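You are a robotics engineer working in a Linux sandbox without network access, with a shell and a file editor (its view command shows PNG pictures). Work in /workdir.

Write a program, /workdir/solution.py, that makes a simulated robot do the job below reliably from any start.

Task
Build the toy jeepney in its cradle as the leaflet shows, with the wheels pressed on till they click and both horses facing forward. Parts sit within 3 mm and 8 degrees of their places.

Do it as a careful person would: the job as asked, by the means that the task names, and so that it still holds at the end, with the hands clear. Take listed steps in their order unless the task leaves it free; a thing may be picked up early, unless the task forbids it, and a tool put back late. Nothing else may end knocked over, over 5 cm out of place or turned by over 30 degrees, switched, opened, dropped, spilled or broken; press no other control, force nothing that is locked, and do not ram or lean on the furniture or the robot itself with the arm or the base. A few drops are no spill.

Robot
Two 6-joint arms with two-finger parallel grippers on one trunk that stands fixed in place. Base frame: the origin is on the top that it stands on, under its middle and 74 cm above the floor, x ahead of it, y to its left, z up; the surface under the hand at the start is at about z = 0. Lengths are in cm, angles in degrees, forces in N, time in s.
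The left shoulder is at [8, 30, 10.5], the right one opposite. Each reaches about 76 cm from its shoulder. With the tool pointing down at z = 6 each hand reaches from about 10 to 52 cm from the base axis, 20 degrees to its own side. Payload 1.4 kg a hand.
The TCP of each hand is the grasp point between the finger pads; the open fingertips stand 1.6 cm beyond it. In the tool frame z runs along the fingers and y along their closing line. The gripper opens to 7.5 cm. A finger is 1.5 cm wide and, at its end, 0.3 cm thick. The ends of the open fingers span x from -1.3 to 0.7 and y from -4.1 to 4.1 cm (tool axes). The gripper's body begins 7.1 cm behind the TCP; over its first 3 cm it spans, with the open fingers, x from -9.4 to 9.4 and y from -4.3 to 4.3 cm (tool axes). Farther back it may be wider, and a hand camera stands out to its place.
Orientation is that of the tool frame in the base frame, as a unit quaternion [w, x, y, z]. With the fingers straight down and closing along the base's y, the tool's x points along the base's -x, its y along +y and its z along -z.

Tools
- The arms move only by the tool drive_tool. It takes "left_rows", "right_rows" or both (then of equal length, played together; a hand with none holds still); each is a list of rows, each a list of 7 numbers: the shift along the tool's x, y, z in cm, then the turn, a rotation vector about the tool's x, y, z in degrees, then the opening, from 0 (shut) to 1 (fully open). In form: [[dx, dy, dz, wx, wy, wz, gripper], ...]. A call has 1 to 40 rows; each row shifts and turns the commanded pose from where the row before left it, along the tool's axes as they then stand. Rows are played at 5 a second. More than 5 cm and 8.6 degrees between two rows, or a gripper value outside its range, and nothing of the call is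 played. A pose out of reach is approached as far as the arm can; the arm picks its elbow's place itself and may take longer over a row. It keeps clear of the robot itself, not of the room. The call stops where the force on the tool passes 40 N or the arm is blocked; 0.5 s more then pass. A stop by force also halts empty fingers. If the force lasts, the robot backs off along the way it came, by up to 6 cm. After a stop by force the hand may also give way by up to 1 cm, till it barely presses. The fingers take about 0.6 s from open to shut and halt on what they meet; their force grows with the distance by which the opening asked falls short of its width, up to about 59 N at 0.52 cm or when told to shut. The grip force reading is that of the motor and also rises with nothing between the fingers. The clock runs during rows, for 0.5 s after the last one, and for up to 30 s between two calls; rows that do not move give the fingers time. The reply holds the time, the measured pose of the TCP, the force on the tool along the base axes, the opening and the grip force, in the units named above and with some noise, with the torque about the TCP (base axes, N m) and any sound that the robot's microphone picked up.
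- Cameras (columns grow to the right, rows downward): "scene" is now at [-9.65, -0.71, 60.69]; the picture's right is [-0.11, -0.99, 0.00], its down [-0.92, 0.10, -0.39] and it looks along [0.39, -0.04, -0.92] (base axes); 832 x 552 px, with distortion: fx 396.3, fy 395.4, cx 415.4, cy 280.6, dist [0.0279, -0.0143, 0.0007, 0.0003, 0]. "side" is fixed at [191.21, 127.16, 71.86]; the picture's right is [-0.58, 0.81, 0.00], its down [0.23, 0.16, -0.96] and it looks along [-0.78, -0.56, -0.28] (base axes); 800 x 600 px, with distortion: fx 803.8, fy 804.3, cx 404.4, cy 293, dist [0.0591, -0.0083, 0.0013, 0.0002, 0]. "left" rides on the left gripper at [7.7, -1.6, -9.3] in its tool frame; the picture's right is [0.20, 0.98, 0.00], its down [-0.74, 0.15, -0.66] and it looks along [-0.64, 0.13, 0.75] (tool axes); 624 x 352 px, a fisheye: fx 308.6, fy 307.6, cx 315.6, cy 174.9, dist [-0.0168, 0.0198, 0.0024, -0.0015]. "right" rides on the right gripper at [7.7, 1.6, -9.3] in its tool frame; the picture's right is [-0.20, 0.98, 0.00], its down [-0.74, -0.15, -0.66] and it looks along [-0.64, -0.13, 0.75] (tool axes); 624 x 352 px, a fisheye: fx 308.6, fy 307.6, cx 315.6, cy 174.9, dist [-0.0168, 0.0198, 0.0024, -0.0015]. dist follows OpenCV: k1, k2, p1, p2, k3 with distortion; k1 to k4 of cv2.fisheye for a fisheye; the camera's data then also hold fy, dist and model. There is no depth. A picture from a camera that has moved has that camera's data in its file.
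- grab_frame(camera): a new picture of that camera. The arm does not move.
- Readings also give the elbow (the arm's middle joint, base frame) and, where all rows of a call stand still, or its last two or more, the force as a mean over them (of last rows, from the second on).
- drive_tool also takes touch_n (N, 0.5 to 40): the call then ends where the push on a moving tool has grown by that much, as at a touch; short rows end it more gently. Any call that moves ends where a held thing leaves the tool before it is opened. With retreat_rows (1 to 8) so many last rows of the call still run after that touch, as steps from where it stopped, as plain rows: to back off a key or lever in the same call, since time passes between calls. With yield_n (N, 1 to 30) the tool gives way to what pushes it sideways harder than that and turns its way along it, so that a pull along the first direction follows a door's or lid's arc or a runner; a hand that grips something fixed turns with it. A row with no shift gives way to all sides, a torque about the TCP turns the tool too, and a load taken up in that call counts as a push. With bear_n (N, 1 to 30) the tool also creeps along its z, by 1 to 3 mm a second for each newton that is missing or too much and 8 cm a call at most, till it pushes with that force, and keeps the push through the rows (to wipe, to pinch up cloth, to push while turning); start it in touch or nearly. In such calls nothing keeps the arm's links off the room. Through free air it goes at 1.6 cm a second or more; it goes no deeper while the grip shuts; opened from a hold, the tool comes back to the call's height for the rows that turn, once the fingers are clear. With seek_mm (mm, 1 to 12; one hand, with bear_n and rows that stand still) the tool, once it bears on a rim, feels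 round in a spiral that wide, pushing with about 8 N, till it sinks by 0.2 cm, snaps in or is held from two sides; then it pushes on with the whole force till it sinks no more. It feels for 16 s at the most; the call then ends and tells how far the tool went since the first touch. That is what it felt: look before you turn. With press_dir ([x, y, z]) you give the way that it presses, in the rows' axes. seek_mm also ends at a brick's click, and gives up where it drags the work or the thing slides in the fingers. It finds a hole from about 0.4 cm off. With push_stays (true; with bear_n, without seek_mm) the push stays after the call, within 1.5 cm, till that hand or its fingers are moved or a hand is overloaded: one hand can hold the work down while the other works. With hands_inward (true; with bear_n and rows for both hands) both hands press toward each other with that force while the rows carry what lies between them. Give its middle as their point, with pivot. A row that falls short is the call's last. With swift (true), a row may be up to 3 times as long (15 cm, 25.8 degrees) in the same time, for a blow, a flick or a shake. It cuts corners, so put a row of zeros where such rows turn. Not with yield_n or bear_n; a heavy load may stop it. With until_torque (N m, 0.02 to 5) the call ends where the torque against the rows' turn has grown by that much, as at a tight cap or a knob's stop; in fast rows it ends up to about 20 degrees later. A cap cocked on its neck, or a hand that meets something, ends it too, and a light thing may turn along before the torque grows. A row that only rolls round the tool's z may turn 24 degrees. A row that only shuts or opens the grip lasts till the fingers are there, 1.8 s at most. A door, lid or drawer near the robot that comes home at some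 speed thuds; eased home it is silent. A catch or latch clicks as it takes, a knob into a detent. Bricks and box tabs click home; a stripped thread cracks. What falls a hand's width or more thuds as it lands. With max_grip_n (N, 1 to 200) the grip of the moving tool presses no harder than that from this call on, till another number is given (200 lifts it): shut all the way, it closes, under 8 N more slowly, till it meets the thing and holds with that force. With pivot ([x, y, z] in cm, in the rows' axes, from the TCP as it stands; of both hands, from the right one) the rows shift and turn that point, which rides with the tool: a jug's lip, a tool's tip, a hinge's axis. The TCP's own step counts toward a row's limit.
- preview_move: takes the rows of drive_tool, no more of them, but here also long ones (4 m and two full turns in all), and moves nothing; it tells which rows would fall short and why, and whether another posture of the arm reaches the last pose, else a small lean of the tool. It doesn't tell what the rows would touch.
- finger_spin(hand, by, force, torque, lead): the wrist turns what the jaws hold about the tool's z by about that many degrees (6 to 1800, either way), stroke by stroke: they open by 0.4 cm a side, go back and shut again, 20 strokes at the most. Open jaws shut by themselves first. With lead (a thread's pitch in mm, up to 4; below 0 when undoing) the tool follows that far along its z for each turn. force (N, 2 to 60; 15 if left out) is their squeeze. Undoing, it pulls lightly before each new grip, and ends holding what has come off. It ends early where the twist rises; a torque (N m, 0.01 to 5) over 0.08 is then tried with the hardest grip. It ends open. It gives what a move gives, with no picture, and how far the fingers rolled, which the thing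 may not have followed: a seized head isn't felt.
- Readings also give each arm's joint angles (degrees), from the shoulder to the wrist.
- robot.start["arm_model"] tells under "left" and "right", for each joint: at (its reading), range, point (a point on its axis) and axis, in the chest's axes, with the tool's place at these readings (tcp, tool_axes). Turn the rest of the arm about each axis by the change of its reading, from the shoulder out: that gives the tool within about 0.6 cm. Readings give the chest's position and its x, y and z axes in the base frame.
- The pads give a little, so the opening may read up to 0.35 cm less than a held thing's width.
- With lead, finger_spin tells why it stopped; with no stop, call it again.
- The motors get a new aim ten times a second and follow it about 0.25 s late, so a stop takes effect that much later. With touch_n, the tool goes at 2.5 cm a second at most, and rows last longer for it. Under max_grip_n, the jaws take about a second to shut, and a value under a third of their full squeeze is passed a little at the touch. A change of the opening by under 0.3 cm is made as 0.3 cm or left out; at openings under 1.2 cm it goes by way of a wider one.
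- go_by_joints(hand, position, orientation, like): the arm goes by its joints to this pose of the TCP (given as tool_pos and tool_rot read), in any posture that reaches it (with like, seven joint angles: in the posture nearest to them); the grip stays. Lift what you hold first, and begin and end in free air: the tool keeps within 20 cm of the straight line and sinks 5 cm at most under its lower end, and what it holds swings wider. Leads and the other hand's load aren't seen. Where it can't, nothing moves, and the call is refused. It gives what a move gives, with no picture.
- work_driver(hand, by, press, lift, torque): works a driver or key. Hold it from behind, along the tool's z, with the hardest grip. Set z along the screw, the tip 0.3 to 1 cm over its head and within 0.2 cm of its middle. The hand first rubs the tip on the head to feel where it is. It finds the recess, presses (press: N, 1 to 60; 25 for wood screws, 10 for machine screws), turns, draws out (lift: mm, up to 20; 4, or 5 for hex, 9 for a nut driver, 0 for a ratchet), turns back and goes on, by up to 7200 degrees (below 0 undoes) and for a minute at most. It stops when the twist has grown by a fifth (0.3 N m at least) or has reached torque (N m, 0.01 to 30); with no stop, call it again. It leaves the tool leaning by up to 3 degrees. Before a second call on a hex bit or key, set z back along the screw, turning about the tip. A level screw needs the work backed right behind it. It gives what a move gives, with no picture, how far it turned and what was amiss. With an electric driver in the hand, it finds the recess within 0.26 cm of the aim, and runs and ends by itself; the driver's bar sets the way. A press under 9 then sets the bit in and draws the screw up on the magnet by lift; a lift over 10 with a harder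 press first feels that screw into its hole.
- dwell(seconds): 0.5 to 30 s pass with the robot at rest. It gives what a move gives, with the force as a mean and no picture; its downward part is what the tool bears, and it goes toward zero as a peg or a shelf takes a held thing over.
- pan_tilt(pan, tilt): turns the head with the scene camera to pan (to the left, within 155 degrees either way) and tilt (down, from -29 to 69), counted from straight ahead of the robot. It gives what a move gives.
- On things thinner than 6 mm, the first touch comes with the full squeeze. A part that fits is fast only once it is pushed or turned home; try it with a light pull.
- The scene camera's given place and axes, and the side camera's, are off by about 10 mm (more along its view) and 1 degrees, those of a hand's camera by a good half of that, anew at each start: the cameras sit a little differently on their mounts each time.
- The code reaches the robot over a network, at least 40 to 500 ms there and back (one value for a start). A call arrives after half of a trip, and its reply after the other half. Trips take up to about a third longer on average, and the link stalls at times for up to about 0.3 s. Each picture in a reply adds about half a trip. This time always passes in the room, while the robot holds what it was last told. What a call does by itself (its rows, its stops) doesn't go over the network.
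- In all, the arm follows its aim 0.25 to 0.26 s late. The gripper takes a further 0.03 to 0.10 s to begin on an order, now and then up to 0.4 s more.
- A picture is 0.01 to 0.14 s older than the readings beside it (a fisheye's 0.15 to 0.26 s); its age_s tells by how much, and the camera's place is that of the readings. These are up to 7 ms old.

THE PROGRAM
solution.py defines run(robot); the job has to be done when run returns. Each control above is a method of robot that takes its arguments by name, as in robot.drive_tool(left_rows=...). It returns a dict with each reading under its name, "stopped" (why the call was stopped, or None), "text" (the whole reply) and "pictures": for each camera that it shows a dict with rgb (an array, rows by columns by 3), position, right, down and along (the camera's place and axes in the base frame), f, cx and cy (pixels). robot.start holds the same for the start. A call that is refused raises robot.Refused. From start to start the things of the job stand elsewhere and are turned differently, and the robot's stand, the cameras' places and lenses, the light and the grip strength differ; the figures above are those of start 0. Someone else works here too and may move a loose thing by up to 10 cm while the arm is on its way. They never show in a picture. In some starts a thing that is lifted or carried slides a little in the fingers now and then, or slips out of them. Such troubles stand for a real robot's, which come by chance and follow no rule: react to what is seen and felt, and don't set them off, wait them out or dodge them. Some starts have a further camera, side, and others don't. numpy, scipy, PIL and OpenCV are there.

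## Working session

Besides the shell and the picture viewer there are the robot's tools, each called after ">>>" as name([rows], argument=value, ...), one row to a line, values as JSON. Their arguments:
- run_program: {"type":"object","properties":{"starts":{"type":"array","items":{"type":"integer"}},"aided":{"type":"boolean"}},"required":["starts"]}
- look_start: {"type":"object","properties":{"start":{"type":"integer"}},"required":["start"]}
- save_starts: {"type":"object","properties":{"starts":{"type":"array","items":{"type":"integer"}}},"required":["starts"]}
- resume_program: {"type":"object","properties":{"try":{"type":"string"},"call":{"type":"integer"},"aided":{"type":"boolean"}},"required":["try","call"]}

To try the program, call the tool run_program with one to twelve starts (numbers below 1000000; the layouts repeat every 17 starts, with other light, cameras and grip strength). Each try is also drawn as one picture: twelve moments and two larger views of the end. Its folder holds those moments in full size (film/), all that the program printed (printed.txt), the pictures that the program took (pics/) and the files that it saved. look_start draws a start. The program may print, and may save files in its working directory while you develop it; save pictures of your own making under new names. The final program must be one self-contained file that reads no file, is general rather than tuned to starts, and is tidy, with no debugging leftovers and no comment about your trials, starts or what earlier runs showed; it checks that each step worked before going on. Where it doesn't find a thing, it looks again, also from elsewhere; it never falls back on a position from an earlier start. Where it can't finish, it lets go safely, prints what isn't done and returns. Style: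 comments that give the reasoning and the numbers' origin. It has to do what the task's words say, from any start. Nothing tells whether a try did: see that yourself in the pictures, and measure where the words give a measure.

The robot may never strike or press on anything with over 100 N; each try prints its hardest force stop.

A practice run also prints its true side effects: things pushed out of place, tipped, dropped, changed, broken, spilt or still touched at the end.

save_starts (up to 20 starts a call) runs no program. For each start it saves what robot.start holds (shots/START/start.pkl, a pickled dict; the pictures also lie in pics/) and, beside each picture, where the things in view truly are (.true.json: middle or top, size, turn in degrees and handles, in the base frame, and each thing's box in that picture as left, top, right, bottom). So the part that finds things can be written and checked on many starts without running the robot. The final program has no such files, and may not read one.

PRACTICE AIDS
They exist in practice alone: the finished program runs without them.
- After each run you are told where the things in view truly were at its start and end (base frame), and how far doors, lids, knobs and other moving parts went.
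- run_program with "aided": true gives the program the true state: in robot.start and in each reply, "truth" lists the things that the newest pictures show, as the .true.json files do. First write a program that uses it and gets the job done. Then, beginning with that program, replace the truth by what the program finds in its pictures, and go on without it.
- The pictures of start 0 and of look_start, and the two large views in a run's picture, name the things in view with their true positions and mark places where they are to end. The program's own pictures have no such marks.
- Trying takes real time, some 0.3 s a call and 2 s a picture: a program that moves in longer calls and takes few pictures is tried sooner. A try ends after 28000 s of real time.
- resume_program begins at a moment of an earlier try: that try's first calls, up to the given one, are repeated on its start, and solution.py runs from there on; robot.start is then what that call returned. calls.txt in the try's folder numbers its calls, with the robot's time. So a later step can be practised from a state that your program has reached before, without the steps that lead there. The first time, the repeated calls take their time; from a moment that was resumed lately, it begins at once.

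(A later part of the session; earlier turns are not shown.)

```bash
cd /workdir; cat src/c_vision.py src/d_arm.py
```

```text
# ----------------------------------------------------------------------------------------------
# Pictures. A thing's pose is found by laying the edges of its shape on those in a hand camera's
# picture. A "scene" is a list of (shape, pose in the camera's frame), the thing sought first.
# ----------------------------------------------------------------------------------------------
QUARTER_TURN = np.array([[0.0, 1], [-1, 0]])
IMAGE_CIRCLE = 325      # px; the fisheye's picture is black outside this radius
TABLE_TINT = np.array([0.91, 1, 0.92])


def ramp(x, zero, one):
    return np.clip((x - zero) / (one - zero), 0, 1)


def colour_classes(image):
    """How well each pixel suits each colour class, for a picture with the table at 200."""
    hue, sat, val = cv2.split(cv2.cvtColor(cv2.GaussianBlur(image, (0, 0), 0.6) + 4, cv2.COLOR_RGB2HSV))

    def near(centre, inner, outer):
        return ramp(np.abs((hue - centre + 180) % 360 - 180), outer, inner)
    dark = ramp(val, 135, 85) * ramp(sat * val, 32, 18)
    classes = {TABLE: near(120, 45, 70) * ramp(sat, 0.5, 0.35) * ramp(val, 45, 90),
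               BLACK: dark, FINGER: dark, LIGHT: 1 - dark, ANY: np.full_like(val, 0.5),
               CHROME: 0.25 + 0.45 * ramp(val, 60, 130) * ramp(sat, 0.5, 0.25),
               WOOD: near(34, 7, 16) * ramp(sat, 0.22, 0.38) * ramp(val, 25, 50) * ramp(sat, 0.95, 0.75),
               RED: near(2, 12, 22) * ramp(sat, 0.25, 0.45) * ramp(val, 25, 50),
               YELLOW: near(48, 7, 14) * ramp(sat, 0.28, 0.45) * ramp(val, 35, 70),
               BLUE: near(222, 20, 35) * ramp(sat, 0.15, 0.35) * ramp(val, 15, 35),
               GREEN: near(140, 20, 35) * ramp(sat, 0.3, 0.48) * ramp(val, 15, 35),
               PAPER: near(25, 35, 55) * ramp(sat, 0.36, 0.26) * ramp(val, 85, 120)}
    return (255 * np.stack([classes[c] for c in sorted(classes)], -1)).astype(np.uint8)


class Lens:
    def __init__(self, picture):
        self.size = np.array(picture["rgb"].shape[1::-1])
        self.focal, self.centre = np.array([picture["f"], picture["fy"]]), np.array([picture["cx"], picture["cy"]])
        self.stretch = np.r_[np.asarray(picture["dist"])[::-1], 1]

    def project(self, P):
        r = np.hypot(P[..., 0], P[..., 1]) + 1e-9
        angle = np.arctan2(r, P[..., 2])
        return (angle * np.polyval(self.stretch, angle ** 2) / r)[..., None] * P[..., :2] * self.focal + self.centre

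    def rays(self, pixels):
        u = (pixels - self.centre) / self.focal
        angle = r = np.linalg.norm(u, axis=-1) + 1e-9
        for _ in range(3):
            angle = r / np.polyval(self.stretch, angle ** 2)
        return np.concatenate([u * (np.sin(angle) / r)[..., None], np.cos(angle)[..., None]], -1)

    def shows(self, pixels, margin=5):
        return ((pixels > margin) & (pixels < self.size - 1 - margin)).all(-1) & \
               (np.linalg.norm(pixels - self.centre, axis=-1) < IMAGE_CIRCLE + 5 - margin)

    def flow(self, T, P):
        """How the pixels of a body's points P move with a small step of its pose T."""
        seen = apply(T, P)
        shifts = np.stack([self.project(seen + 1e-3 * axis) - self.project(seen) for axis in T[:3, :3].T], -1) * 1e3
        return np.concatenate([shifts, np.cross(P[:, None], shifts)], -1)


class View(Lens):
    def __init__(self, picture):
        super().__init__(picture)
        # Exposure and colour cast vary; the lit part of the pale green table sets them right.
        image = picture["rgb"].astype(np.float32)
        spots = cv2.GaussianBlur(image, (0, 0), 2)[::4, ::4].reshape(-1, 3)
        red, green, blue = spots.T
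        table = spots[(green > 1.01 * np.maximum(red, blue)) & (green < 1.3 * red) & (green > 70)]
        if len(table) > 100:
            lit = np.median(table[table[:, 1] >= np.percentile(table[:, 1], 60)], axis=0)
            image *= (200 / lit[1] * np.clip(TABLE_TINT * lit[1] / lit, 0.9, 1.1)).astype(np.float32)
        self.image = image
        self.classes = {0: colour_classes(self.image)}

    def suits(self, pixels, colours, blur=0):
        if blur not in self.classes:
            self.classes[blur] = cv2.blur(self.classes[0], (2 * blur + 1, 2 * blur + 1))
        x, y = np.moveaxis(np.clip(pixels + 0.5, 0, self.size - 1).astype(int), -1, 0)
        return self.classes[blur][y, x, colours] / np.float32(255)

    def colours(self, pixels):
        return cv2.remap(self.image, pixels.astype(np.float32), None, cv2.INTER_LINEAR,
                         borderMode=cv2.BORDER_REPLICATE)


def cast(scene, rays):
    """For each ray: distance, index in the scene, colour class and normal of what it meets."""
    n = len(rays)
    depth, who, colour, normal = np.full(n, 1e3), np.full(n, -1), np.full(n, TABLE), np.zeros((n, 3))
    for index, (shape, T) in enumerate(scene):
        centre = apply(T, shape.centre)
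        along = rays @ centre
        i = np.flatnonzero((centre @ centre - along ** 2 < shape.radius ** 2) & (along > -shape.radius))
        if len(i):
            d, face = shape.cast(inv(T)[:3, 3], rays[i] @ T[:3, :3])
            nearer = d < depth[i]
            i, face = i[nearer], face[nearer]
            depth[i], who[i], colour[i] = d[nearer], index, shape.colour[face]
            normal[i] = shape.normal[face] @ T[:3, :3].T
    return depth, who, colour, normal


class Edges:
    """Points on the edges of a scene's first thing that should show, about `gap` pixels apart."""

    def __init__(self, lens, scene, gap, most=400):
        shape, T = scene[0]
        facing = shape.normal @ inv(T)[:3, 3] > shape.offset
        one, other = facing[shape.face1], facing[shape.face2]
        shown = np.where(shape.smooth, one != other, one | other)
        A, B = apply(T, shape.a[shown]), apply(T, shape.b[shown])
        ends = np.r_[0, np.cumsum(np.linalg.norm(unit(A) - unit(B), axis=1) * lens.focal[0])]
        gap = max(gap, ends[-1] / (3 * most))
        marks = np.arange(gap / 2, ends[-1], gap)
        k = np.searchsorted(ends, marks) - 1
        P = A[k] + (B - A)[k] * ((marks - ends[k]) / np.diff(ends)[k])[:, None]
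        pixels = lens.project(P)
        normal = unit(lens.project(P + 0.01 * unit(B - A)[k]) - pixels) @ QUARTER_TURN
        keep = lens.shows(pixels) & (P[:, 2] > 1)
        P, pixels, normal = P[keep], pixels[keep], normal[keep]

        # Rays just either side tell whether an edge is hidden, and which colours meet at it.
        def beside(offset):
            hits = cast(scene, lens.rays(np.vstack([pixels - offset * normal, pixels + offset * normal])))
            return (h.reshape(2, len(pixels), *h.shape[1:]) for h in hits)
        depth, who, colour, face = beside(0.7)
        distance = np.linalg.norm(P, axis=1)
        slack = 0.2 + distance / 200
        own = (who == 0) & (np.abs(depth - distance) < slack)
        step = (colour[0] != colour[1]) | ((face[0] * face[1]).sum(1) < 0.8) | (np.ptp(depth, axis=0) > 2 * slack)
        keep = own.any(0) & (depth.min(0) > distance - slack) & step
        self.points, pixels, normal, colour = apply(inv(T), P[keep]), pixels[keep], normal[keep], colour[:, keep]

        # Creases may not show at all, thin stripes blur and chrome takes any colour: they count less.
        _, _, farther, _ = beside(2.5)
        self.plain = colour[0] != colour[1]
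        broad = (farther == colour).all(0) & ~np.isin(colour, (CHROME, ANY)).any(0)
        self.trust = np.where(self.plain, np.where(broad, 1, 0.35), 0.12)
        self.length = self.trust.sum() * gap
        colour[(colour == TABLE) & (colour[::-1] == FINGER)] = LIGHT    # the room may be behind a finger
        self.pixels, self.normal, self.colour = pixels, normal, colour
        self.flow = lens.flow(T, self.points)
        self.across = np.einsum("na,nak->nk", self.normal, self.flow)

    def doubt(self, cov):
        """How far (px) the edges may be off for this covariance of the pose."""
        return np.sqrt(np.einsum("nak,kl,nal->", self.flow, cov, self.flow) / len(self.flow))

    def find(self, view, reach):
        """For each point, the offset (px) and quality (0..1) of the best edge within `reach`."""
        offsets = np.arange(-reach - 1.5, reach + 1.6, 0.5)
        line = self.pixels[:, None] + offsets[:, None] * self.normal[:, None]
        profile = sum(view.colours(line + side * (self.normal @ QUARTER_TURN)[:, None]) for side in (-1.5, 0, 1.5)) / 3
        change = profile[:, 4:] - profile[:, :-4] + profile[:, 3:-1] - profile[:, 1:-3]
        strength = np.linalg.norm(change, axis=2) / 1.5
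        before, here, after = strength[:, :-2], strength[:, 1:-1], strength[:, 2:]
        offsets, line = offsets[3:-3], line[:, 3:-3]
        peak = offsets + 0.25 * (before - after) / np.minimum(before - 2 * here + after, -1e-6)
        quality = ((here >= before) & (here > after)) / (1 + ((10 + 0.06 * profile[:, 3:-3].mean(2)) / (here + 1e-6)) ** 2)

        # The right colours have to lie on the right sides, and black is darker than all else.
        (aa, ab), (ba, bb) = [[view.suits(line + side * self.normal[:, None], colour[:, None])
                               for side in (-2, 2)] for colour in self.colour]
        quality *= (0.1 + np.sqrt(aa * bb)) * np.where(aa - ab + bb - ba < -0.1, 0.1, 1)
        dark = np.isin(self.colour, (BLACK, FINGER)).astype(int)
        quality *= np.where((dark[0] - dark[1])[:, None] * change[:, 1:-1].sum(2) < 0, 0.1, 1)
        best = np.arange(len(line)), (quality * np.exp(-(offsets / reach) ** 2)).argmax(1)
        return np.clip(peak[best], -reach, reach), quality[best]


def rough_step(view, scene, cov, rng):
    """Searches within `cov` for the step that best brings the colours to their sides of the edges.
    Gives the step, its merit (0..1) and the width (px) of the edges that were used."""
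    edges = Edges(view, scene, 3, most=130)
    use = edges.plain
    if use.sum() < 6:
        return np.zeros(6), 0, 0
    pixels, normal, flow, (inner, outer) = edges.pixels[use], edges.normal[use], edges.flow[use], edges.colour[:, use]
    blur = int(np.clip(min(edges.doubt(cov) / 3, pixels.std(0).mean() / 5), 1, 5))
    mean, spread, stiffness = np.zeros(6), 2 * cov, np.linalg.inv(cov)
    for count in (400, 150, 150, 150, 150):
        steps = np.vstack([mean, mean + rng.standard_normal((count, 6)) @ np.linalg.cholesky(spread).T])
        moved = pixels + (steps @ flow.reshape(-1, 6).T).reshape(len(steps), -1, 2)
        merit = (view.suits(moved - (blur + 0.5) * normal, inner, blur) *
                 view.suits(moved + (blur + 0.5) * normal, outer, blur)) @ edges.trust[use] / edges.trust[use].sum()
        best = steps[np.argsort(0.001 * ((steps @ stiffness) * steps).sum(1) - merit)[:20]]
        mean, spread = best.mean(0), 0.8 * np.cov(best.T) + 0.2 * spread
    return best[0], merit.max(), blur


class Match:
    """The pose of a scene's first thing, which is expected there within the covariance `cov`."""
    LEAST = 10          # edge points needed to say anything
    EDGE_ERROR = 0.6    # px; neighbouring points share their errors, so at most 40 count in full

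    def __init__(self, view, scene, cov):
        (shape, start), others = scene[0], scene[1:]
        self.pose, self.score, self.length = start, 0, 0
        edges = Edges(view, scene, 3)
        if len(edges.pixels) < self.LEAST:
            return
        doubt, rng, scale = edges.doubt(cov), np.random.default_rng(0), 1
        if edges.length < 15 + 4 * doubt:       # a scrap of a thing fits in too many places
            return
        while doubt * scale > 2.5:
            step, _, blur = rough_step(view, [(shape, self.pose)] + others, cov * scale ** 2, rng)
            self.pose, scale = self.pose @ twist(step), min(scale / 3, 1.5 * blur / doubt)

        stiffness = np.linalg.inv(cov)
        for reach in (5, 3.5, 2.5) if doubt > 1.2 else (3.5, 2.5):
            if self.pose is not start:
                edges = Edges(view, [(shape, self.pose)] + others, 3)
            if len(edges.pixels) < self.LEAST:
                return
            offset, quality = edges.find(view, reach)
            weight = quality * np.sqrt(edges.trust)
            weight *= min(1, 40 / (weight.sum() + 1e-9)) / self.EDGE_ERROR ** 2
            so_far, step = untwist(inv(start) @ self.pose), np.zeros(6)
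            for _ in range(5):
                robust = weight / (1 + (3 * (offset - edges.across @ step) / reach) ** 2) ** 2
                self.info = (edges.across.T * robust) @ edges.across
                step = np.linalg.solve(self.info + stiffness, edges.across.T @ (robust * offset) - stiffness @ so_far)
            self.pose = self.pose @ twist(step)
        fits = quality * np.exp(-(offset - edges.across @ step) ** 2 / 2)
        self.step = untwist(inv(start) @ self.pose)
        self.surprise = np.sqrt(self.step @ stiffness @ self.step)      # in standard deviations
        self.score = np.average(fits, weights=edges.trust)
        self.length = edges.length

    @property
    def evidence(self):
        """Edges that are laid anywhere on a busy picture score up to about 0.25."""
        return (self.score - 0.25) * np.sqrt(self.length)


# ----------------------------------------------------------------------------------------------
# Kinematics. Joints here are (slew, shoulder, elbow, pitch, swing, roll), alike for both arms,
# with swing 0 for a straight wrist. The lengths are those of robot.start["arm_model"].
# ----------------------------------------------------------------------------------------------
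SHOULDER, UPPER_ARM, WRIST = (2.0, 10.5), 26.4, 7.4
FOREARM, FOREARM_RISE = np.hypot(24.5, 6.0), np.arctan2(6.0, 24.5)
WRIST_IN_TOOL = np.array([-4.41, 0, -16.63])
LEVEL_TOOL = np.array([[0.0, 0, 1], [0, 1, 0], [-1, 0, 0]])


def turns(axis, angles):
    R = np.zeros((len(angles), 3, 3))
    i, j = (axis + 1) % 3, (axis + 2) % 3
    R[:, axis, axis] = 1
    R[:, i, i] = R[:, j, j] = np.cos(angles)
    R[:, j, i], R[:, i, j] = np.sin(angles), -np.sin(angles)
    return R


class Linkage:
    """Forward and inverse kinematics of one arm, for many postures at once."""

    def __init__(self, model):
        used = [0, 1, 3, 4, 5, 6]
        self.foot = np.r_[model["point"][0][:2], 0.0]
        spans = np.array(model["range"])[used] - np.array([0, 0, 0, 0, 90, 0])[:, None]
        spans[0] *= model["axis"][0][2]
        self.low, self.high = np.sort(spans * DEG, axis=1).T

    def forward(self, q):
        """Tool poses; the places of shoulder, elbow, pitch joint and wrist; the swing axis."""
        q = np.atleast_2d(q)
        slew = turns(2, q[:, 0])
        forearm, pitch = q[:, 1] + q[:, 2] - np.pi / 2 - FOREARM_RISE, q[:, 1:4].sum(1) - np.pi / 2
        joints = [self.foot + slew @ np.array([SHOULDER[0], 0, SHOULDER[1]])]
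        for length, dip in ((UPPER_ARM, q[:, 1] - np.pi / 2), (FOREARM, forearm), (WRIST, pitch)):
            link = slew @ turns(1, dip)
            joints.append(joints[-1] + length * link[:, :, 0])
        T = np.tile(np.eye(4), (len(q), 1, 1))
        T[:, :3, :3] = link @ turns(2, q[:, 4]) @ turns(0, q[:, 5]) @ LEVEL_TOOL
        T[:, :3, 3] = joints[-1] - T[:, :3, :3] @ WRIST_IN_TOOL
        return T, np.stack(joints, 1), link[:, :, 2]

    def inverse(self, T, bias=0):
        """Joint readings for tool poses, if the joints stand `bias` beyond them; and their room."""
        T = np.reshape(T, (-1, 4, 4))
        w = T[:, :3, 3] + T[:, :3, :3] @ WRIST_IN_TOOL - self.foot
        middle = (self.low[0] + self.high[0]) / 2
        slew = (np.arctan2(w[:, 1], w[:, 0]) - middle + np.pi) % (2 * np.pi) + middle - np.pi
        R = turns(2, -slew) @ T[:, :3, :3] @ LEVEL_TOOL.T
        pitch, swing = np.arctan2(-R[:, 2, 0], R[:, 0, 0]), np.arcsin(np.clip(R[:, 1, 0], -1, 1))
        roll = np.arctan2(-R[:, 1, 2], R[:, 1, 1])
        out = np.hypot(w[:, 0], w[:, 1]) - WRIST * np.cos(pitch) - SHOULDER[0]
        up = w[:, 2] + WRIST * np.sin(pitch) - SHOULDER[1]
        cos_bend = (out ** 2 + up ** 2 - UPPER_ARM ** 2 - FOREARM ** 2) / (2 * UPPER_ARM * FOREARM)
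        bend = np.arccos(np.clip(cos_bend, -1, 1))
        shoulder = np.arctan2(out, up) - np.arctan2(FOREARM * np.sin(bend), UPPER_ARM + FOREARM * np.cos(bend))
        elbow = bend + FOREARM_RISE
        q = np.c_[slew, shoulder, elbow, pitch + np.pi / 2 - shoulder - elbow, swing, roll]
        return q - bias, np.where(np.abs(cos_bend) < 1, self.room(q - bias), -1)

    def room(self, q):
        """Distance (rad) from the limits. A straight elbow counts as one, and so does a wrist within
        7 cm of the slew axis, where small steps of the tool ask for great ones of that joint."""
        forearm, pitch = q[:, 1] + q[:, 2] - FOREARM_RISE, q[:, 1:4].sum(1)
        out = SHOULDER[0] + UPPER_ARM * np.sin(q[:, 1]) + FOREARM * np.sin(forearm) + WRIST * np.sin(pitch)
        return np.c_[q - self.low, self.high - q, (q[:, 2] - FOREARM_RISE) / 3, (out - 7) / 15].min(1)
```

```bash
cd /workdir; cat src/e_belief.py src/f_world.py
```

```text
# ----------------------------------------------------------------------------------------------
# Belief. One Kalman filter holds the arms' errors and the poses of all things. So every picture
# also calibrates the arm, and the doubt about "this part, seen from that slot" is always known.
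# ----------------------------------------------------------------------------------------------
def spread(cm, degrees):
    return np.r_[np.broadcast_to(cm, 3), np.broadcast_to(degrees, 3) * DEG]


class Belief:
    SIZE = 200

    def __init__(self):
        self.cov, self.members, self.used = np.zeros((self.SIZE, self.SIZE)), [], 0

    def enrol(self, member, count):
        self.members.append(member)
        self.used += count
        return slice(self.used - count, self.used)

    def rewrite(self, slot, rows, noise):
        """The errors in `slot` become `rows` times the present errors, plus fresh noise."""
        self.cov[slot] = rows @ self.cov
        self.cov[:, slot] = self.cov @ rows.T
        self.cov[slot, slot] += noise

    def between(self, a, b):
        """The pose of b in the frame of a, and how it depends on the errors."""
        (A, by_a), (B, by_b) = a.locate(), b.locate()
        T = inv(A) @ B
        return T, by_b - adjoint(inv(T)) @ by_a

    def doubt(self, rows):
        return rows @ self.cov @ rows.T

    def learn(self, rows, cov, step, info):
        """Takes in a fit that began with covariance `cov`, made `step` and brought `info`."""
        gain = self.cov @ rows.T
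        change = gain @ np.linalg.solve(cov, step)
        self.cov -= gain @ np.linalg.solve(np.eye(len(step)) + info @ cov, info) @ gain.T
        self.cov = (self.cov + self.cov.T) / 2
        for member in self.members:
            member.nudge(change[member.slot])


class Thing:
    """A body whose pose is reckoned in its holder's frame: table (None), hand or other thing."""

    def __init__(self, belief, kind):
        self.belief, self.kind, self.shape = belief, kind, SHAPES.get(kind)
        self.slot = belief.enrol(self, 6)
        self.holder, self.local = None, None

    @property
    def known(self):
        return self.local is not None

    @property
    def pose(self):
        return self.local if self.holder is None else self.holder.pose @ self.local

    def locate(self):
        T, rows = (np.eye(4), np.zeros((6, Belief.SIZE))) if self.holder is None else self.holder.locate()
        rows = adjoint(inv(self.local)) @ rows
        rows[:, self.slot] += np.eye(6)
        return T @ self.local, rows

    def nudge(self, step):
        if self.known:
            self.local = self.local @ twist(step)

    def noise(self, sigma):
        """The covariance, in its own axes, for these deviations along its holder's axes."""
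        turn = adjoint(pose(self.local[:3, :3].T))
        return turn @ np.diag(sigma ** 2) @ turn.T

    def put(self, holder, local, sigma):
        """Forgets what was known and starts afresh."""
        self.holder, self.local = holder, local
        self.belief.rewrite(self.slot, np.zeros((6, Belief.SIZE)), self.noise(sigma))

    def hand_to(self, holder, sigma):
        """Changes the holder; the thing stays where it is, within `sigma`."""
        self.local, rows = self.locate() if holder is None else self.belief.between(holder, self)
        self.holder = holder
        self.belief.rewrite(self.slot, rows, self.noise(sigma))

    def loosen(self, sigma):
        self.belief.cov[self.slot, self.slot] += self.noise(sigma)


class Hand:
    """Where the fingers truly are, given the joint readings. The errors are those of the joints'
    zeros, their sag under gravity, the arm's foot, and a rest that changes with the posture."""
    DRIFT = spread(0.08, 0.2)
    MASSES = np.array([1.3, 1.0, 0.7, 0.8]) * 0.098     # upper arm, forearm, wrist, hand; N m per cm

    def __init__(self, belief, model):
        self.belief, self.links = belief, Linkage(model)
        self.slot = belief.enrol(self, 24)
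        self.errors, self.q, self.width = np.zeros(24), None, None
        zero, sag = np.full(6, 2.0 * DEG), np.array([0, 0.1, 0.15, 0.6, 0.6, 0.6]) * DEG
        belief.cov[self.slot, self.slot] = np.diag(np.r_[zero, sag, spread(0.2, 0.3), self.DRIFT] ** 2)

    def nudge(self, step):
        self.errors += step

    def stand_at(self, q, width):
        if self.q is not None and q is not self.q:
            kept = 0.98 * np.exp(-np.linalg.norm(q - self.q) / 0.5)
            drift = slice(self.slot.stop - 6, self.slot.stop)
            self.errors[18:] *= kept
            self.belief.rewrite(drift, kept * np.eye(Belief.SIZE)[drift], np.diag(self.DRIFT ** 2) * (1 - kept ** 2))
        self.q, self.width = q, width

    def torques(self, q):
        T, joints, _ = self.links.forward(q + 1e-4 * np.eye(7, 6, -1))
        heights = np.c_[(joints[:, :2, 2] + joints[:, 1:3, 2]) / 2, joints[:, 3, 2], (T @ [1, 0, -9, 1])[:, 2]]
        return (heights[0] - heights[1:]) @ self.MASSES * 1e4

    def bias(self, q):
        return self.errors[:6] + self.errors[6:12] * self.torques(q)

    def pose_at(self, q):
        return twist(self.errors[12:18]) @ self.links.forward(q + self.bias(q))[0][0] @ twist(self.errors[18:])

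    @property
    def pose(self):
        return self.pose_at(self.q)

    @property
    def shape(self):
        return hand_shape(round(self.width, 2))

    def locate(self):
        T = self.pose
        nearby = self.links.forward(self.q + self.bias(self.q) + 1e-4 * np.eye(7, 6, -1))[0]
        steps = inv(nearby[0]) @ nearby[1:] * 1e4
        by_joint = np.c_[steps[:, :3, 3], steps[:, [2, 0, 1], [1, 2, 0]]].T
        rows = np.zeros((6, Belief.SIZE))
        rows[:, self.slot] = np.c_[by_joint, by_joint * self.torques(self.q), adjoint(inv(T)), np.eye(6)]
        return T, rows


# ----------------------------------------------------------------------------------------------
# The world: which things there are, finding them in pictures, and following them.
# ----------------------------------------------------------------------------------------------
Shot = collections.namedtuple("Shot", "hand q width view")

KEY_COLOUR = {"leaflet": PAPER, "chassis": BLACK, "left board": WOOD, "right board": WOOD, "roof": BLUE,
              "bonnet": RED, "bench": GREEN, "sign": YELLOW, "wheel": BLACK, "panel": YELLOW, "windscreen": RED,
              "horse": CHROME}
LOOK_ALIKE_TURNED = ("bench", "sign", "panel", "windscreen")     # by half a turn about z
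ON_TABLE = spread((2, 2, 0.03), (0.2, 0.2, 12))
MODEL_ERROR = np.diag(spread(0.015, 0.1) ** 2)      # what no number of pictures averages out
GOOD_SCORE = 0.35


def quaternion_pose(reading, name):
    return pose(Rotation.from_quat(np.roll(reading[name + "_tool_rot"], -1)).as_matrix(), reading[name + "_tool_pos"])


class World:
    def __init__(self, start):
        self.belief, self.things, self.hands = Belief(), [], {}
        for name in ("left", "right"):
            hand = self.hands[name] = Hand(self.belief, start["arm_model"][name])
            picture = start["pictures"][name]
            axes = Rotation.from_matrix(np.c_[picture["right"], picture["down"], picture["along"]]).as_matrix()
            hand.name, hand.lens, hand.finger_fits = name, Lens(picture), 0
            hand.camera = Thing(self.belief, "camera")
            hand.camera.put(hand, inv(quaternion_pose(start, name)) @ pose(axes, picture["position"]), spread(0.5, 0.6))
        self.fixtures = [(POLE, np.eye(4))] + [(FOOT, shift(hand.links.foot)) for hand in self.hands.values()]

    def add(self, kind):
        self.things.append(Thing(self.belief, kind))
        return self.things[-1]

    def bodies(self, without=()):
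        return self.fixtures + [(t.shape, t.pose) for t in self.things if t.known and t not in without]

    def scene(self, hand, without=()):
        """All that the hand's camera may see, in its frame."""
        to_camera, mount = inv(hand.camera.pose), inv(hand.camera.local)
        own = [(SLIDES, mount)] + [(hand.shape, mount)] * (hand not in without)
        return own + [(shape, to_camera @ T) for shape, T in self.bodies(without)]

    def match(self, shot, thing):
        shot.hand.stand_at(shot.q, shot.width)
        T, rows = self.belief.between(shot.hand.camera, thing)
        cov = self.belief.doubt(rows) + MODEL_ERROR
        match = Match(shot.view, [(thing.shape, T)] + self.scene(shot.hand, [thing]), cov)
        match.rows, match.cov = rows, cov
        return match

    def track(self, shot, thing):
        """Corrects the belief by this picture. True if the thing is where it should be, False if
        it is not, None if the picture can't tell."""
        match = self.match(shot, thing)
        found = match.score > GOOD_SCORE and match.surprise < 6
        trace("track", self, shot, thing, match, found)
        if found:
            self.belief.learn(match.rows, match.cov, match.step, match.info)
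        return found if match.length else None

    def track_in(self, shots, thing):
        """Tracks a thing through several pictures, the clearest first; counts those that show it."""
        def clearness(shot):
            shot.hand.stand_at(shot.q, shot.width)
            scene = [(thing.shape, inv(shot.hand.camera.pose) @ thing.pose)] + self.scene(shot.hand, [thing])
            return Edges(shot.view, scene, 3, most=60).length
        return sum(bool(self.track(shot, thing)) for shot in sorted(shots, key=clearness, reverse=True)[:4])

    def blobs(self, shot, thing):
        """Patches of the thing's colour that nothing known accounts for: (merit, place on the table)."""
        hand, view, stride = shot.hand, shot.view, 2
        hand.stand_at(shot.q, shot.width)
        camera, classes = hand.camera.pose, view.classes[0][::stride, ::stride]
        colour = KEY_COLOUR[thing.kind]
        mask = classes[..., TABLE] < 100 if colour == CHROME else classes[..., colour] > 150
        pixels = np.c_[columns, rows] * stride
        rays = view.rays(pixels)
        down = -(rays @ camera[2, :3])
        distance = (camera[2, 3] - thing.shape.centre[2]) / np.maximum(down, 1e-3)
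        places = apply(camera, rays * distance[:, None])
        keep = np.flatnonzero(view.shows(pixels) & (np.linalg.norm(places[:, :2] - (25, 20), axis=1) < 85))
        expected = cast(self.scene(hand, [thing]), rays[keep])[2]
        keep = keep[(expected == TABLE) | ((expected == WOOD) & (colour not in (WOOD, CHROME)))]
        mask = np.zeros(mask.shape, np.uint8)
        mask[rows[keep], columns[keep]] = 1
        labels = cv2.connectedComponents(cv2.dilate(mask, np.ones((3, 3))))[1][rows[keep], columns[keep]]
        sides = np.sort(thing.shape.hi.max(0) - thing.shape.lo.min(0))
        for label in np.flatnonzero(np.bincount(labels) > 5):
            i = keep[labels == label]
            share = (distance[i] ** 2).sum() * (stride / view.focal[0]) ** 2 / (sides[1] * sides[2])
            if 0.08 < share < 2.5:
                yield np.sqrt(len(i)) * min(share, 0.8, 0.8 / share), np.median(places[i, :2], axis=0)

    def fit_at(self, shot, thing, shape, place, rests):
        """The best match for a thing that lies near `place` in one of these ways, turned anyhow."""
        shot.hand.stand_at(shot.q, shot.width)
        others, rng, tries = self.scene(shot.hand, [thing]), np.random.default_rng(0), []
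        (camera, by_camera), loose = shot.hand.camera.locate(), max(0.8, shape.radius / 5)
        for rest in rests:
            half_turn = thing.kind in LOOK_ALIKE_TURNED and rest[2, 2] > 0.9
            for yaw in np.arange(0, 180 if half_turn else 360, 30) * DEG:
                T = flat(*place, yaw) @ rest
                own = adjoint(pose(T[:3, :3].T))
                cov = own @ np.diag(spread((loose, loose, 0.1), (1, 1, 12)) ** 2) @ own.T
                cov += self.belief.doubt(adjoint(inv(T) @ camera) @ by_camera)
                step, merit, _ = rough_step(shot.view, [(shape, inv(camera) @ T)] + others, cov, rng)
                tries.append((merit, inv(camera) @ T @ twist(step), cov, rest))
        matches = []
        for _, T, cov, rest in sorted(tries, key=lambda t: -t[0])[:4]:
            match = Match(shot.view, [(shape, T)] + others, cov / 3)
            T = camera @ match.pose @ inv(rest)
            eye, middle = camera[:3, 3], camera[:3] @ match.pose @ [*shape.centre, 1]
            middle = eye + (middle - eye) * (eye[2] - apply(rest, shape.centre)[2]) / (eye[2] - middle[2])
            match.shot, match.lying = shot, flat(*middle[:2], yaw_of(T)) @ rest
            matches.append(match)
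        return max(matches, key=lambda match: match.evidence)

    def find(self, thing, shots, rests, shape=None, where=None):
        """Searches the pictures for a thing that lies on the table, at places that `where` allows."""
        thing.local = None
        blobs = [(merit, k, place) for k, shot in enumerate(shots) for merit, place in self.blobs(shot, thing)
                 if where is None or where(place)]
        matches = []
        for _, k, place in sorted(blobs, key=lambda blob: -blob[0])[:8]:
            matches.append(self.fit_at(shots[k], thing, shape or thing.shape, place, rests))
            trace("fit", self, shots[k], thing, matches[-1], place)
            if sum(match.score > 0.5 for match in matches) > 1:
                break
        best = max(matches, key=lambda match: match.evidence, default=None)
        if best is None or best.score < GOOD_SCORE or best.evidence < 1:
            return False
        thing.put(None, best.lying, ON_TABLE)
        best.shot.hand.stand_at(best.shot.q, best.shot.width)
        T, rows = self.belief.between(best.shot.hand.camera, thing)
        cov, info = self.belief.doubt(rows) + MODEL_ERROR, best.info / 4
        step = np.linalg.solve(np.linalg.inv(cov) + info, info @ untwist(inv(T) @ best.pose))
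        self.belief.learn(rows, cov, step, info)
        return True
```

```bash
cd /workdir; cat src/g_plan.py; cat load.py; cat t5.py; cat t7.py; cat solution.py; cat dev.py
```

```text
# ----------------------------------------------------------------------------------------------
# Room to move. The arm is a set of balls, and paths are sought among postures that keep clear.
# ----------------------------------------------------------------------------------------------
OPEN = 7.5
PAD = np.array([-0.1, 0, 0.9])      # the point between the pads, near their tips, that goes on a part
FAR = 4.0                           # clearances beyond this are of no interest
# The leaflet stands at the table's back edge; the wall rises there.
WALL_BEHIND = Shape([box(11, 60, -150, 150, 0, 100, ANY)])


@functools.lru_cache(maxsize=64)
def hand_balls(width, camera_side):
    """Rows of (x, y, z, radius) in the tool frame. The farther from the tips, the more to spare."""
    balls = []
    for z in (1.45, 1.05, 0.6, 0.1, -0.5, -1.2, -2.0, -3.0, -4.2):
        back, inner, outer = (np.interp(-z, (-1.6, 1.04, 4.7), v)
                              for v in ((-0.68, -2.92, -6.25), (0, 0.06, 0.3), (0.29, 0.73, 2.25)))
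        r = (outer - inner) / 2
        balls += [(x, s * (width / 2 + inner + r), z, r + 0.04 * (1.45 - z)) for s in SIDES
                  for x in np.linspace(back + r, 0.54 - r, 3)]
    slides = max(4.3, width / 2 + 2.6) - 1.2
    balls += [(x, y, -7.0, 1.8) for x in (-8.1, -5.5, -3, -0.5) for y in np.linspace(-slides, slides, 4)]
    balls += [(x, y, -8.6, 1.8) for x in (-8.1, -0.5) for y in (-3.1, 0, 3.1)]
    balls += [(-4.4, 0, z, 3.6) for z in (-11, -14, -17, -20)]
    balls += [(x, camera_side * (x + 1.5) / 5.8, -12.1 + 0.23 * x, 1.0) for x in (0.5, 2.3, 4.1, 5.9)]
    return np.array(balls + [(8.4, camera_side * 1.7, -10.2, 2.0)])


def arm_balls(hand, q, width, load=None):
    """Centres (postures x balls x 3) and radii of the whole arm; `load` is points in the tool frame."""
    T, joints, swing_axis = hand.links.forward(q + hand.bias(hand.q))
    balls = hand_balls(round(width, 1), np.sign(hand.camera.local[1, 3]))
    if load is not None:
        balls = np.vstack([balls, np.c_[load, np.zeros(len(load))]])
    centres = [balls[:, :3] @ T[:, :3, :3].transpose(0, 2, 1) + T[:, None, :3, 3],
               joints[:, 3:] + np.array([4, 7.5])[:, None] * swing_axis[:, None]]
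    for link, shares in enumerate([(0.6, 0.8, 1), (0.2, 0.4, 0.6, 0.8, 1)]):
        centres.append(joints[:, link, None] + np.array(shares)[:, None] * np.diff(joints, axis=1)[:, link, None])
    return apply(twist(hand.errors[12:18]), np.concatenate(centres, 1)), np.r_[balls[:, 3], 3.8, 3.8, [5.0] * 8]


def gaps(P, radii, bodies):
    """How far balls stay from the table and the bodies."""
    gap = np.minimum(P[:, 2] - radii, FAR)
    lo, hi = P.min(0) - FAR - radii.max(), P.max(0) + FAR + radii.max()
    for shape, T in bodies:
        centre = apply(T, shape.centre)
        if (centre + shape.radius < lo).any() or (centre - shape.radius > hi).any():
            continue
        local = apply(inv(T), P)
        outside = np.abs(local - shape.centre) - (shape.hi.max(0) - shape.centre)
        near = np.flatnonzero(np.maximum(np.maximum(outside[:, 0], outside[:, 1]), outside[:, 2]) - radii < gap)
        for part in np.array_split(near, len(near) // 4000 + 1):
            gap[part] = np.minimum(gap[part], shape.distance(local[part]) - radii[part])
    return gap


class Space:
    """Where one arm may go at this opening, with the thing that it holds, among the other things."""

    def __init__(self, world, hand, width, without=(), load=None):
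        self.hand, self.width, self.load = hand, width, load
        held = [thing for thing in world.things if thing.known and thing.holder is hand]
        if held:
            self.load = apply(held[0].local, held[0].shape.skin)
        self.bodies = world.bodies([*without, *held])
        self.bodies += [(WALL_BEHIND, t.pose) for t in world.things if t.known and t.kind == "leaflet"]
        other = next(h for h in world.hands.values() if h is not hand)
        centres, radii = arm_balls(other, other.q[None], OPEN)
        self.other = cKDTree(centres[0, radii > 0.9])

    def clearance(self, q):
        centres, radii = arm_balls(self.hand, np.atleast_2d(q), self.width, self.load)
        gap = gaps(centres.reshape(-1, 3), np.tile(radii, len(centres)), self.bodies).reshape(len(centres), -1)
        big = radii > 0.9
        to_other = self.other.query(centres[:, big], distance_upper_bound=15)[0] - radii[big] - 5
        return np.minimum(gap.min(1), to_other.min(1))

    def solve(self, T):
        """Joint readings and their room for true tool poses."""
        return self.hand.links.inverse(inv(twist(self.hand.errors[12:18])) @ T, self.hand.bias(self.hand.q))

    def exits(self, q):
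        """Postures through which to leave q: raised, drawn back along the fingers, or folded up."""
        T = self.hand.pose_at(q)
        inward = unit((self.hand.links.foot - T[:3, 3]) * (1, 1, 0))
        poses = [shift(up * UP + back * inward) @ T for up in (2.5, 6, 11) for back in (0, up / 2)]
        poses += [T @ shift(0, 0, -back) for back in (4, 9)]
        raised, room = self.solve(np.array(poses))
        folded = [np.r_[q[0], np.array(arm) * DEG, 0, q[5]] for arm in ((0, 85, 78), (-20, 90, 80), (-37, 104, 82))]
        return [*raised[room > 0.02], *folded]

    def route(self, start, goal, margin=1.2):
        """Postures close together from start to goal, and their clearances; None if there is no way.
        Near either end, the margin shrinks to what that end has."""
        ends = np.array([start, goal])
        at_ends, places = self.clearance(ends), self.hand.links.forward(ends)[0][:, :3, 3]

        @functools.lru_cache(maxsize=None)
        def leg(i, j):
            q = np.linspace(nodes[i], nodes[j], int(cost[i, j] / 1.5) + 2)
            away = np.linalg.norm(self.hand.links.forward(q)[0][:, None, :3, 3] - places, axis=2)
            need = np.minimum(margin, (at_ends - 0.1 + 0.2 * away).min(1))
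            if self.hand.links.room(q).min() < min(0, self.hand.links.room(ends).min()) - 0.01:
                return None
            if (self.clearance(q[::4]) < need[::4]).any():
                return None
            clear = self.clearance(q)
            return (q, clear) if (clear >= need).all() else None

        nodes = np.array([start, goal, *self.exits(start), *self.exits(goal)])
        for extra in (0, 60):
            rng = np.random.default_rng(0)
            more = nodes[rng.integers(len(nodes), size=extra)] + rng.normal(0, 0.35, (extra, 6))
            nodes = np.vstack([nodes, more[self.hand.links.room(more) > 0.03]])
            nodes = np.vstack([ends, nodes[2:][self.clearance(nodes[2:]) > min(margin, at_ends.min())]])
            leg.cache_clear()
            cost = np.linalg.norm((nodes[:, None] - nodes) * (45, 45, 35, 25, 20, 15), axis=2) + 2
            while True:
                total, before = dijkstra(cost, indices=1, return_predecessors=True)
                if np.isinf(total[0]):
                    break
                i, legs = 0, []
                while i != 1 and leg(i, before[i]):
                    legs.append(leg(i, before[i]))
                    i = before[i]
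                if i == 1:
                    return [np.concatenate(part) for part in zip(*legs)]
                cost[i, before[i]] = cost[before[i], i] = np.inf
        return None


# ----------------------------------------------------------------------------------------------
# Grips. A grip is the tool's pose in a part's frame. Grips that differ only by a turn under
# which the part looks the same form a family: any member may take it and any other set it down.
# ----------------------------------------------------------------------------------------------
# Per kind: closing axis, width there, and pairs of (where the pads go, extra cost).
FACES = {
    "wheel": [(0, 4.36, [((0, 0.15, 0), 0)])],
    "bench": [(1, 1.5, [((0, 0, 1.65), 0), ((-2.2, 0, 1.65), 0.5), ((-4.2, 0, 1.65), 1.5)])],
    "bonnet": [(1, 5.46, [((0, 0, 2.2), 0), ((-2, 0, 2.3), 0.7), ((2, 0, 2.3), 0.7)])],
    "roof": [(1, 3.86, [((1.3, 0, 2.15), 0), ((-1.2, 0, 2.15), 0.3)])],
    "panel": [(1, 0.66, [((0, 0, 5.0), 0), ((-3.6, 0, 5.0), 0.6), ((-6.6, 0, 5.0), 1.5)])],
    "windscreen": [(0, 0.66, [((0, 0, 5.0), 0), ((0, -2.3, 5.0), 0.6)]), (1, 6.06, [((0, 0, 4.6), 0.8)])],
    "sign": [(0, 0.66, [((0, 0, 1.7), 0)]), (1, 5.12, [((0, 0, 1.7), 0.8)])],
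    "horse": [(1, 0.58, [((-0.05, 0, 1.95), 0), ((-0.9, 0, 2.6), 1.0)])],
}
STAND_OFF = 4.5     # cm along the fingers from which a grip is begun, and to which the hand leaves


def same_looking_turns(kind):
    if kind == "wheel":
        return [pose(rot([0, a, 0])) for a in np.arange(0, 360, 10) * DEG]
    return [np.eye(4)] + [flat(0, 0, np.pi)] * (kind in LOOK_ALIKE_TURNED)


class Grips:
    def __init__(self, kind):
        rows, shape = [], SHAPES[kind]
        for (axis, width, spots), sign in itertools.product(FACES[kind], SIDES):
            closing = sign * np.eye(3)[axis]
            down = np.c_[np.cross(closing, -UP), closing, -UP]
            balls = hand_balls(round(min(width + 0.6, OPEN), 1), 0)
            for (spot, cost), tilt in itertools.product(spots, np.arange(-170, 181, 10) * DEG):
                T = pose(down @ rot([0, tilt, 0]), spot) @ shift(-PAD)
                if (shape.distance(apply(T, balls[:, :3])) > balls[:, 3] - 0.05).all():
                    family = len(rows)
                    rows += [(turn @ T, width, cost, family) for turn in same_looking_turns(kind)]
        self.pose, self.width, self.cost, self.family = map(np.array, zip(*rows))


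grips_of = functools.lru_cache(maxsize=None)(Grips)


def about_pad(degrees):
    return shift(PAD) @ pose(rot(np.array(degrees) * DEG)) @ shift(-PAD)


def grip_costs(world, hand, part, T, way_out, spare, without=(), skew=np.eye(4), only=None):
    """The cost of each grip on the part at pose T (inf: impossible). `way_out` is the shift that
    frees the part from its seat there, and `spare` what the fingers open beyond its width."""
    grips = grips_of(part.kind)
    X = T @ grips.pose @ skew
    stages = np.stack([X, X @ shift(0, 0, -STAND_OFF / 2), X @ shift(0, 0, -STAND_OFF), shift(way_out) @ X], 1)
    space = Space(world, hand, OPEN, [part, *without])
    q, room = space.solve(stages)
    q, room = q.reshape(-1, 4, 6), room.reshape(-1, 4).min(1)
    possible = (room > 1.5 * DEG) & (X[:, 2, 2] < -0.3) & (True if only is None else only)
    clear = np.full(len(X), -1.0)
    for width in np.unique(grips.width[possible]):
        i = np.flatnonzero(possible & (grips.width == width))
        space.width = min(width + spare, OPEN)
        clear[i] = space.clearance(q[i, 0])
        i = i[clear[i] > 0]
        if len(i):
            clear[i] = np.minimum(clear[i], space.clearance(q[i, 1:].reshape(-1, 6)).reshape(-1, 3).min(1))
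    lean = np.arccos(np.clip(-X[:, 2, 2], -1, 1))
    cost = grips.cost + 2 * lean ** 2 + 2 * ramp(room, 12 * DEG, 0) ** 2 + 2 * ramp(clear, 0.6, 0) ** 2
    return np.where(clear > 0, cost, np.inf)
import glob,pickle,time,os,sys
TR={'print':False,'log':[]}
def trace(what,*a):
    if 'hook' in TR: TR['hook'](what,*a)
for f in sorted(glob.glob('/workdir/src/*.py')): exec(compile(open(f).read(),f,'exec'))
np.set_printoptions(precision=2,suppress=True,linewidth=170)
from mont import mont
def draw(world,shot,scale=1,crop=None,gam=.8,scene=None):
    if scene is None:
        shot.hand.stand_at(shot.q,shot.width); scene=world.scene(shot.hand)
    im=cv2.resize((255*np.clip(shot.view.image/255.,0,1)**gam).astype(np.uint8),None,fx=scale,fy=scale,interpolation=cv2.INTER_CUBIC)
    for j in range(len(scene)):
        e=Edges(shot.view,[scene[j]]+scene[:j]+scene[j+1:],3/scale,2000)
        q=np.rint((e.pixels+.5)*scale-.5).astype(int); im[q[:,1],q[:,0]]=(255,0,255)
    if crop: x,y,w,h=[int(c*scale) for c in crop]; im=im[y:y+h,x:x+w]
    return im
NAMES={'jeepney chassis':'chassis','jeepney leaflet':'leaflet','toy roof':'roof','toy bonnet':'bonnet','toy bench':'bench','route sign':'sign','parts board':'board','toy wheel':'wheel','side panel':'panel','toy horse':'horse','windscreen':'windscreen'}
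def survey(s):
    start=pickle.load(open(f'/workdir/shots/{s%17}/start.pkl','rb'))
    _,L=pickle.load(open(sorted(glob.glob(f'/workdir/runs/00[678]_start{s}/log.pkl'))[-1],'rb'))
    tr={}
    for h,r,g in L:
        for t in g['truth']: tr[NAMES.get(t['name']),tuple(t['centre'])]=t
    W=World(start); shots=[]
    for h,r,g in L:
        H=W.hands[h]; shots.append(Shot(H,H.links.inverse(quaternion_pose(r,h))[0][0],r[h+'_width'],View(g['pictures'][h])))
    return W,shots,tr
def true_world(s):
    """World with true poses"""
    import lay
    start=pickle.load(open(f'/workdir/shots/{s}/start.pkl','rb')); tr={}
    for t in lay.things(s): tr[NAMES.get(t['name']),tuple(t['centre'])]=t
    for f in glob.glob(f'/workdir/runs/00[467]_start{s}/log.pkl'):
        L=pickle.load(open(f,'rb'))
        for x in (L[1] if isinstance(L,tuple) else L):
            for t in x[-1].get('truth',[]): tr[NAMES.get(t['name']),tuple(t['centre'])]=t
    W=World(start); z=spread(.01,.01)
    for h,H in W.hands.items(): H.stand_at(np.radians([0,-20,90,80,0,0]),7.5)
    g=lambda k:[t for (kk,_),t in tr.items() if kk==k]
    t=g('chassis')[0]; C=flat(*t['centre'][:2],t['yaw']*DEG); W.add('chassis').put(None,C,z)
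    for t in g('panel'):
        side=1 if apply(inv(C),t['centre'])[1]>0 else -1
        b=W.add('left board' if side>0 else 'right board'); b.put(None,flat(*t['centre'][:2],t['yaw']*DEG)@shift(4,-4*side,0),z)
        for k,T,_ in board_slots(side)[:5 if side>0 else 4]: W.add(k).put(b,T,z)
    for t in g('leaflet')[:1]: W.add('leaflet').put(None,flat(*t['centre'][:2],(t['yaw']+90)*DEG),z)
    if not g('leaflet'): W.add('leaflet').put(None,C@shift(24,0,0),z)
    for k in ('bench','bonnet','roof','sign'):
        for t in g(k): W.add(k).put(None,flat(*t['centre'][:2],t['yaw']*DEG,.8*(k=='sign' and s==5)),z)
    return W
from load import *
V=len(sys.argv)==2
for s in map(int,sys.argv[1:]):
    W,shots,tr=survey(s); shots=shots[:9]
    def hook(what,W,shot,thing,m,x):
        k=[i for i,s in enumerate(shots) if s is shot][0]
        if what=='track' and m.length: print(f'{k}:{m.score:.2f}/{m.surprise:.1f}/{m.length:.0f}',end=' ')
        if what=='fit': print(f'[{k} {m.lying[0,3]:.0f},{m.lying[1,3]:.0f},{yaw_of(m.lying)/DEG:.0f} {m.score:.2f}/{m.evidence:.1f}]',end=' ')
    SC={}
    def hook2(what,W,shot,thing,m,x):
        if V: hook(what,W,shot,thing,m,x)
        if what=='fit': SC[id(thing)]=max(SC.get(id(thing),0),m.score)
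    TR['hook']=hook2
    t0=time.time(); out=[]
    for k in (3,4,2,5): W.track(shots[k],shots[k].hand)
    for kind in ('chassis','left board','right board','leaflet','roof','bonnet','bench','bench','sign'):
        th=W.add(kind); t=time.time(); shape=where=None
        if V: print('\n'+kind,end=' ')
        if 'board' in kind:
            side=1 if 'left' in kind else -1; shape=stocked_board(side); where=lambda p:side*apply(inv(W.things[0].pose),[*p,0])[1]>0
        rests=[resting(kind,(0,0,0))]+[resting(kind,(0,90,0))]*(kind=='sign')
        if W.find(th,shots,rests,shape,where):
            if 'board' in kind:
                for k,T,_ in board_slots(side)[:5 if side>0 else 4]: W.add(k).put(th,T,spread(.08,2))
            th.n=W.track_in(shots,th)
    for th in W.things:
        if th.holder is not None: continue
        if not th.known: out.append(th.kind+' MISSING'); continue
        k=th.kind.split()[-1]; c=[t for (kk,_),t in tr.items() if kk==k]
        if not c: out.append(f'{k[:4]} ?'); continue
        p=apply(th.pose,th.shape.centre); t=min(c,key=lambda t:np.linalg.norm(p-t['centre'])); p[2]=t['centre'][2]; m=180 if k in LOOK_ALIKE_TURNED else 360
        e=(yaw_of(th.pose)/DEG-t['yaw']-90*(k in('board','leaflet'))+m/2)%m-m/2; d=np.linalg.norm(p-t['centre'])
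        out.append(f"{k[:4]}{th.n} {SC.get(id(th),0):.2f} {d:.1f}/{e:.0f}"+' BAD'*int(d>3 or abs(e)>10))
    print('\n'*V,s,round(time.time()-t0),' | '.join(out),flush=True)
if V: mont([draw(W,sh) for sh in shots],3)
from load import *
SK=sorted([(a,0,b) for a in (0,-8,8,-16,16) for b in (0,-10,10,-20,20,-35,35)],key=lambda v:abs(v[0])*1.5+abs(v[2]))
for s in map(int,sys.argv[1:]):
    W=true_world(s); C=W.things[0]; out=[]; t0=time.time()
    by=lambda k:sorted([t for t in W.things if t.kind==k],key=lambda t:(-apply(inv(C.pose),t.pose[:3,3])[1]>0,t.local[0,3]))
    bon,roof=by('bonnet')[0],by('roof')[0]
    steps=[(w,C,flat(x,sd*5.05,0 if sd>0 else np.pi,3),(0,sd*1.5,0)) for w,(sd,x) in zip(by('wheel'),itertools.product((1,-1),AXLES_X))]
    up=(0,0,1.5)
    steps+=[(b,C,shift(5.7,sd*1.95,4.8),up) for b,sd in zip(by('bench'),(1,-1))]+[(by('windscreen')[0],C,shift(-4.41,0,4.8),up),(bon,C,shift(-8.7,0,4.8),up)]
    steps+=[(b,C,shift(4.2,sd*3.54,4.8),up) for b,sd in zip(by('panel'),(1,-1))]+[(roof,C,shift(4.2,0,10.45),up),(by('sign')[0],roof,shift(-7.25,0,1.16),up)]
    steps+=[(b,bon,shift(-1.79,sd*1.6,3.31),up) for b,sd in zip(by('horse'),(1,-1))]
    for part,holder,T,way in steps:
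        G=holder.pose@T; res=''; gr=grips_of(part.kind)
        best=None; pk=pl=False
        for h in W.hands.values():
            c2=grip_costs(W,h,part,G,holder.pose[:3,:3]@way,.7)
            fam=np.full(len(c2),np.inf); np.minimum.at(fam,gr.family,c2); pl|=np.isfinite(c2).any()
            for sk in SK:
                c1=grip_costs(W,h,part,part.pose,np.array([0,0,1.2]),1.2,skew=about_pad(sk))
                if np.isfinite(c1).any() and not pk: pk=(h.name[0],sk[::2])
                c=c1+fam[gr.family]+(abs(sk[0])*1.5+abs(sk[2]))/5
                if np.isfinite(c).any():
                    if best is None or c.min()<best[0]: best=(c.min(),h.name[0],sk[::2])
                    break
        if best: res=best[1]+f'{best[0]:.0f}'+(str(best[2]) if any(best[2]) else '')
        else: res='['+('NOPICK' if not pk else f'pick{pk}')+('' if pl else ' NOPLACE')+']'
        out.append(part.kind[:4]+':'+res.replace(' ',''))
        part.put(holder,T,spread(.01,.01))
    print(s,round(time.time()-t0),' '.join(out),flush=True)
import pickle
for f in ('a_geom','b_kit','d_arm'): exec(open(f'/workdir/src/{f}.py').read())
import sys; sys.path.insert(0,'/workdir')
import dev
def run(robot):
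    r=robot.start; K={h:Linkage(r['arm_model'][h]) for h in('left','right')}; C={h:dev.pose(r,h) for h in K}; Q={h:K[h].inverse(C[h])[0][0] for h in K}; log=[]
    def path(h,v,g):
        q=Q[h]; n=int(np.abs(v-q).max()/0.4)+2; R=[]
        for t in np.linspace(0,1,n+1)[1:]:
            B=K[h].forward(q+(v-q)*t)[0][0]; R+=dev.rows(C[h],B,g,4.5,8.3); C[h]=B
        Q[h]=v; return R
    def go(h,vs,g=1):
        R=sum([path(h,v,g) for v in vs],[])+[[0,0,0,0,0,0,g]]
        for i in range(0,len(R),40):
            r=robot.drive_tool(**{h+'_rows':R[i:i+40]})
            if r['stopped']: print(r['stopped'])
        return r
    for h in ('right','left'): go(h,[np.r_[Q[h][0],np.radians([-20,85,78,0]),Q[h][5]]])
    S=np.array([100,78,56,34,12,-10,-32,-54,-72])
    for i,s in enumerate(S):
        r=go('left',[np.radians([s,-18,84,80,10,95])],1 if i<4 else .15); log.append(('left',r,robot.grab_frame(camera='left')))
    go('left',[np.radians([0,-18,84,80,10,95])])
    for i,s in enumerate([10,50]):
        r=go('right',[np.radians([s,-35,95,82,-10,-95])],.15); log.append(('right',r,robot.grab_frame(camera='right')))
    for i,s in enumerate([85,130,165]):
        r=go('right',[np.radians([s,-37,104,82,-10,-95])],1); log.append(('right',r,robot.grab_frame(camera='right')))
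    pickle.dump((robot.start['arm_model'],log),open('log.pkl','wb'))
import os, sys, time, pickle
import numpy as np
from kin import *
def pose(r,h): return T_of(Rot.from_quat(np.roll(r[h+'_tool_rot'],-1)).as_matrix(),r[h+'_tool_pos'])
def joints(r,h): return np.radians(np.array(r[h+'_joint angles'])[[0,1,3,4,5,6]])
def rows(A,B,g,step=4,ang=8):
    w=rlog(A[:3,:3].T@B[:3,:3]);d=B[:3,3]-A[:3,3]
    n=int(max(1,np.ceil(np.linalg.norm(d)/step),np.ceil(np.degrees(np.linalg.norm(w))/ang)))
    return [[*((A[:3,:3]@rv(w*i/n)).T@d/n),*np.degrees(w/n),g] for i in range(n)]
def tp(p,tilt=0,yaw=0,roll=0): return T_of(rv([0,0,np.radians(yaw)])@rv([0,-np.radians(tilt),0])@np.diag([-1,1,-1.])@rv([0,0,np.radians(roll)]),p)
def camT(p): return T_of(Rot.from_matrix(np.array([p['right'],p['down'],p['along']]).T).as_matrix(),p['position'])
def inv(T): return T_of(T[:3,:3].T,-T[:3,:3].T@T[:3,3])
def xf(T,P): return P@T[:3,:3].T+T[:3,3]
TOOLPTS=np.array([[x,y,z] for x,Y,z in [(0,4.1,1.6),(2,5,-3),(-2,5,-3),(3.5,6,-7),(-3.5,6,-7),(10,3,-8),(10,3,-12),(4,4,-14),(-4,4,-14),(-8,3,-18),(4,4,-22),(-8,3,-24)] for y in (-Y,0,Y)])
def boxes(things):
    out=[]
    for t in things:
        T=T_of(rv([0,0,np.radians(t['yaw'])]),t['centre']); h=np.array(t['size'])/2
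        if t['name']=='toy wheel': h=h[[0,2,1]]
        out.append((inv(T),h))
    return out
def clear(T,B):
    P=xf(T,TOOLPTS); d=P[:,2].min()
    for Ti,h in B: d=min(d,np.linalg.norm(np.maximum(np.abs(xf(Ti,P))-h,0),axis=1).min())
    return d
```

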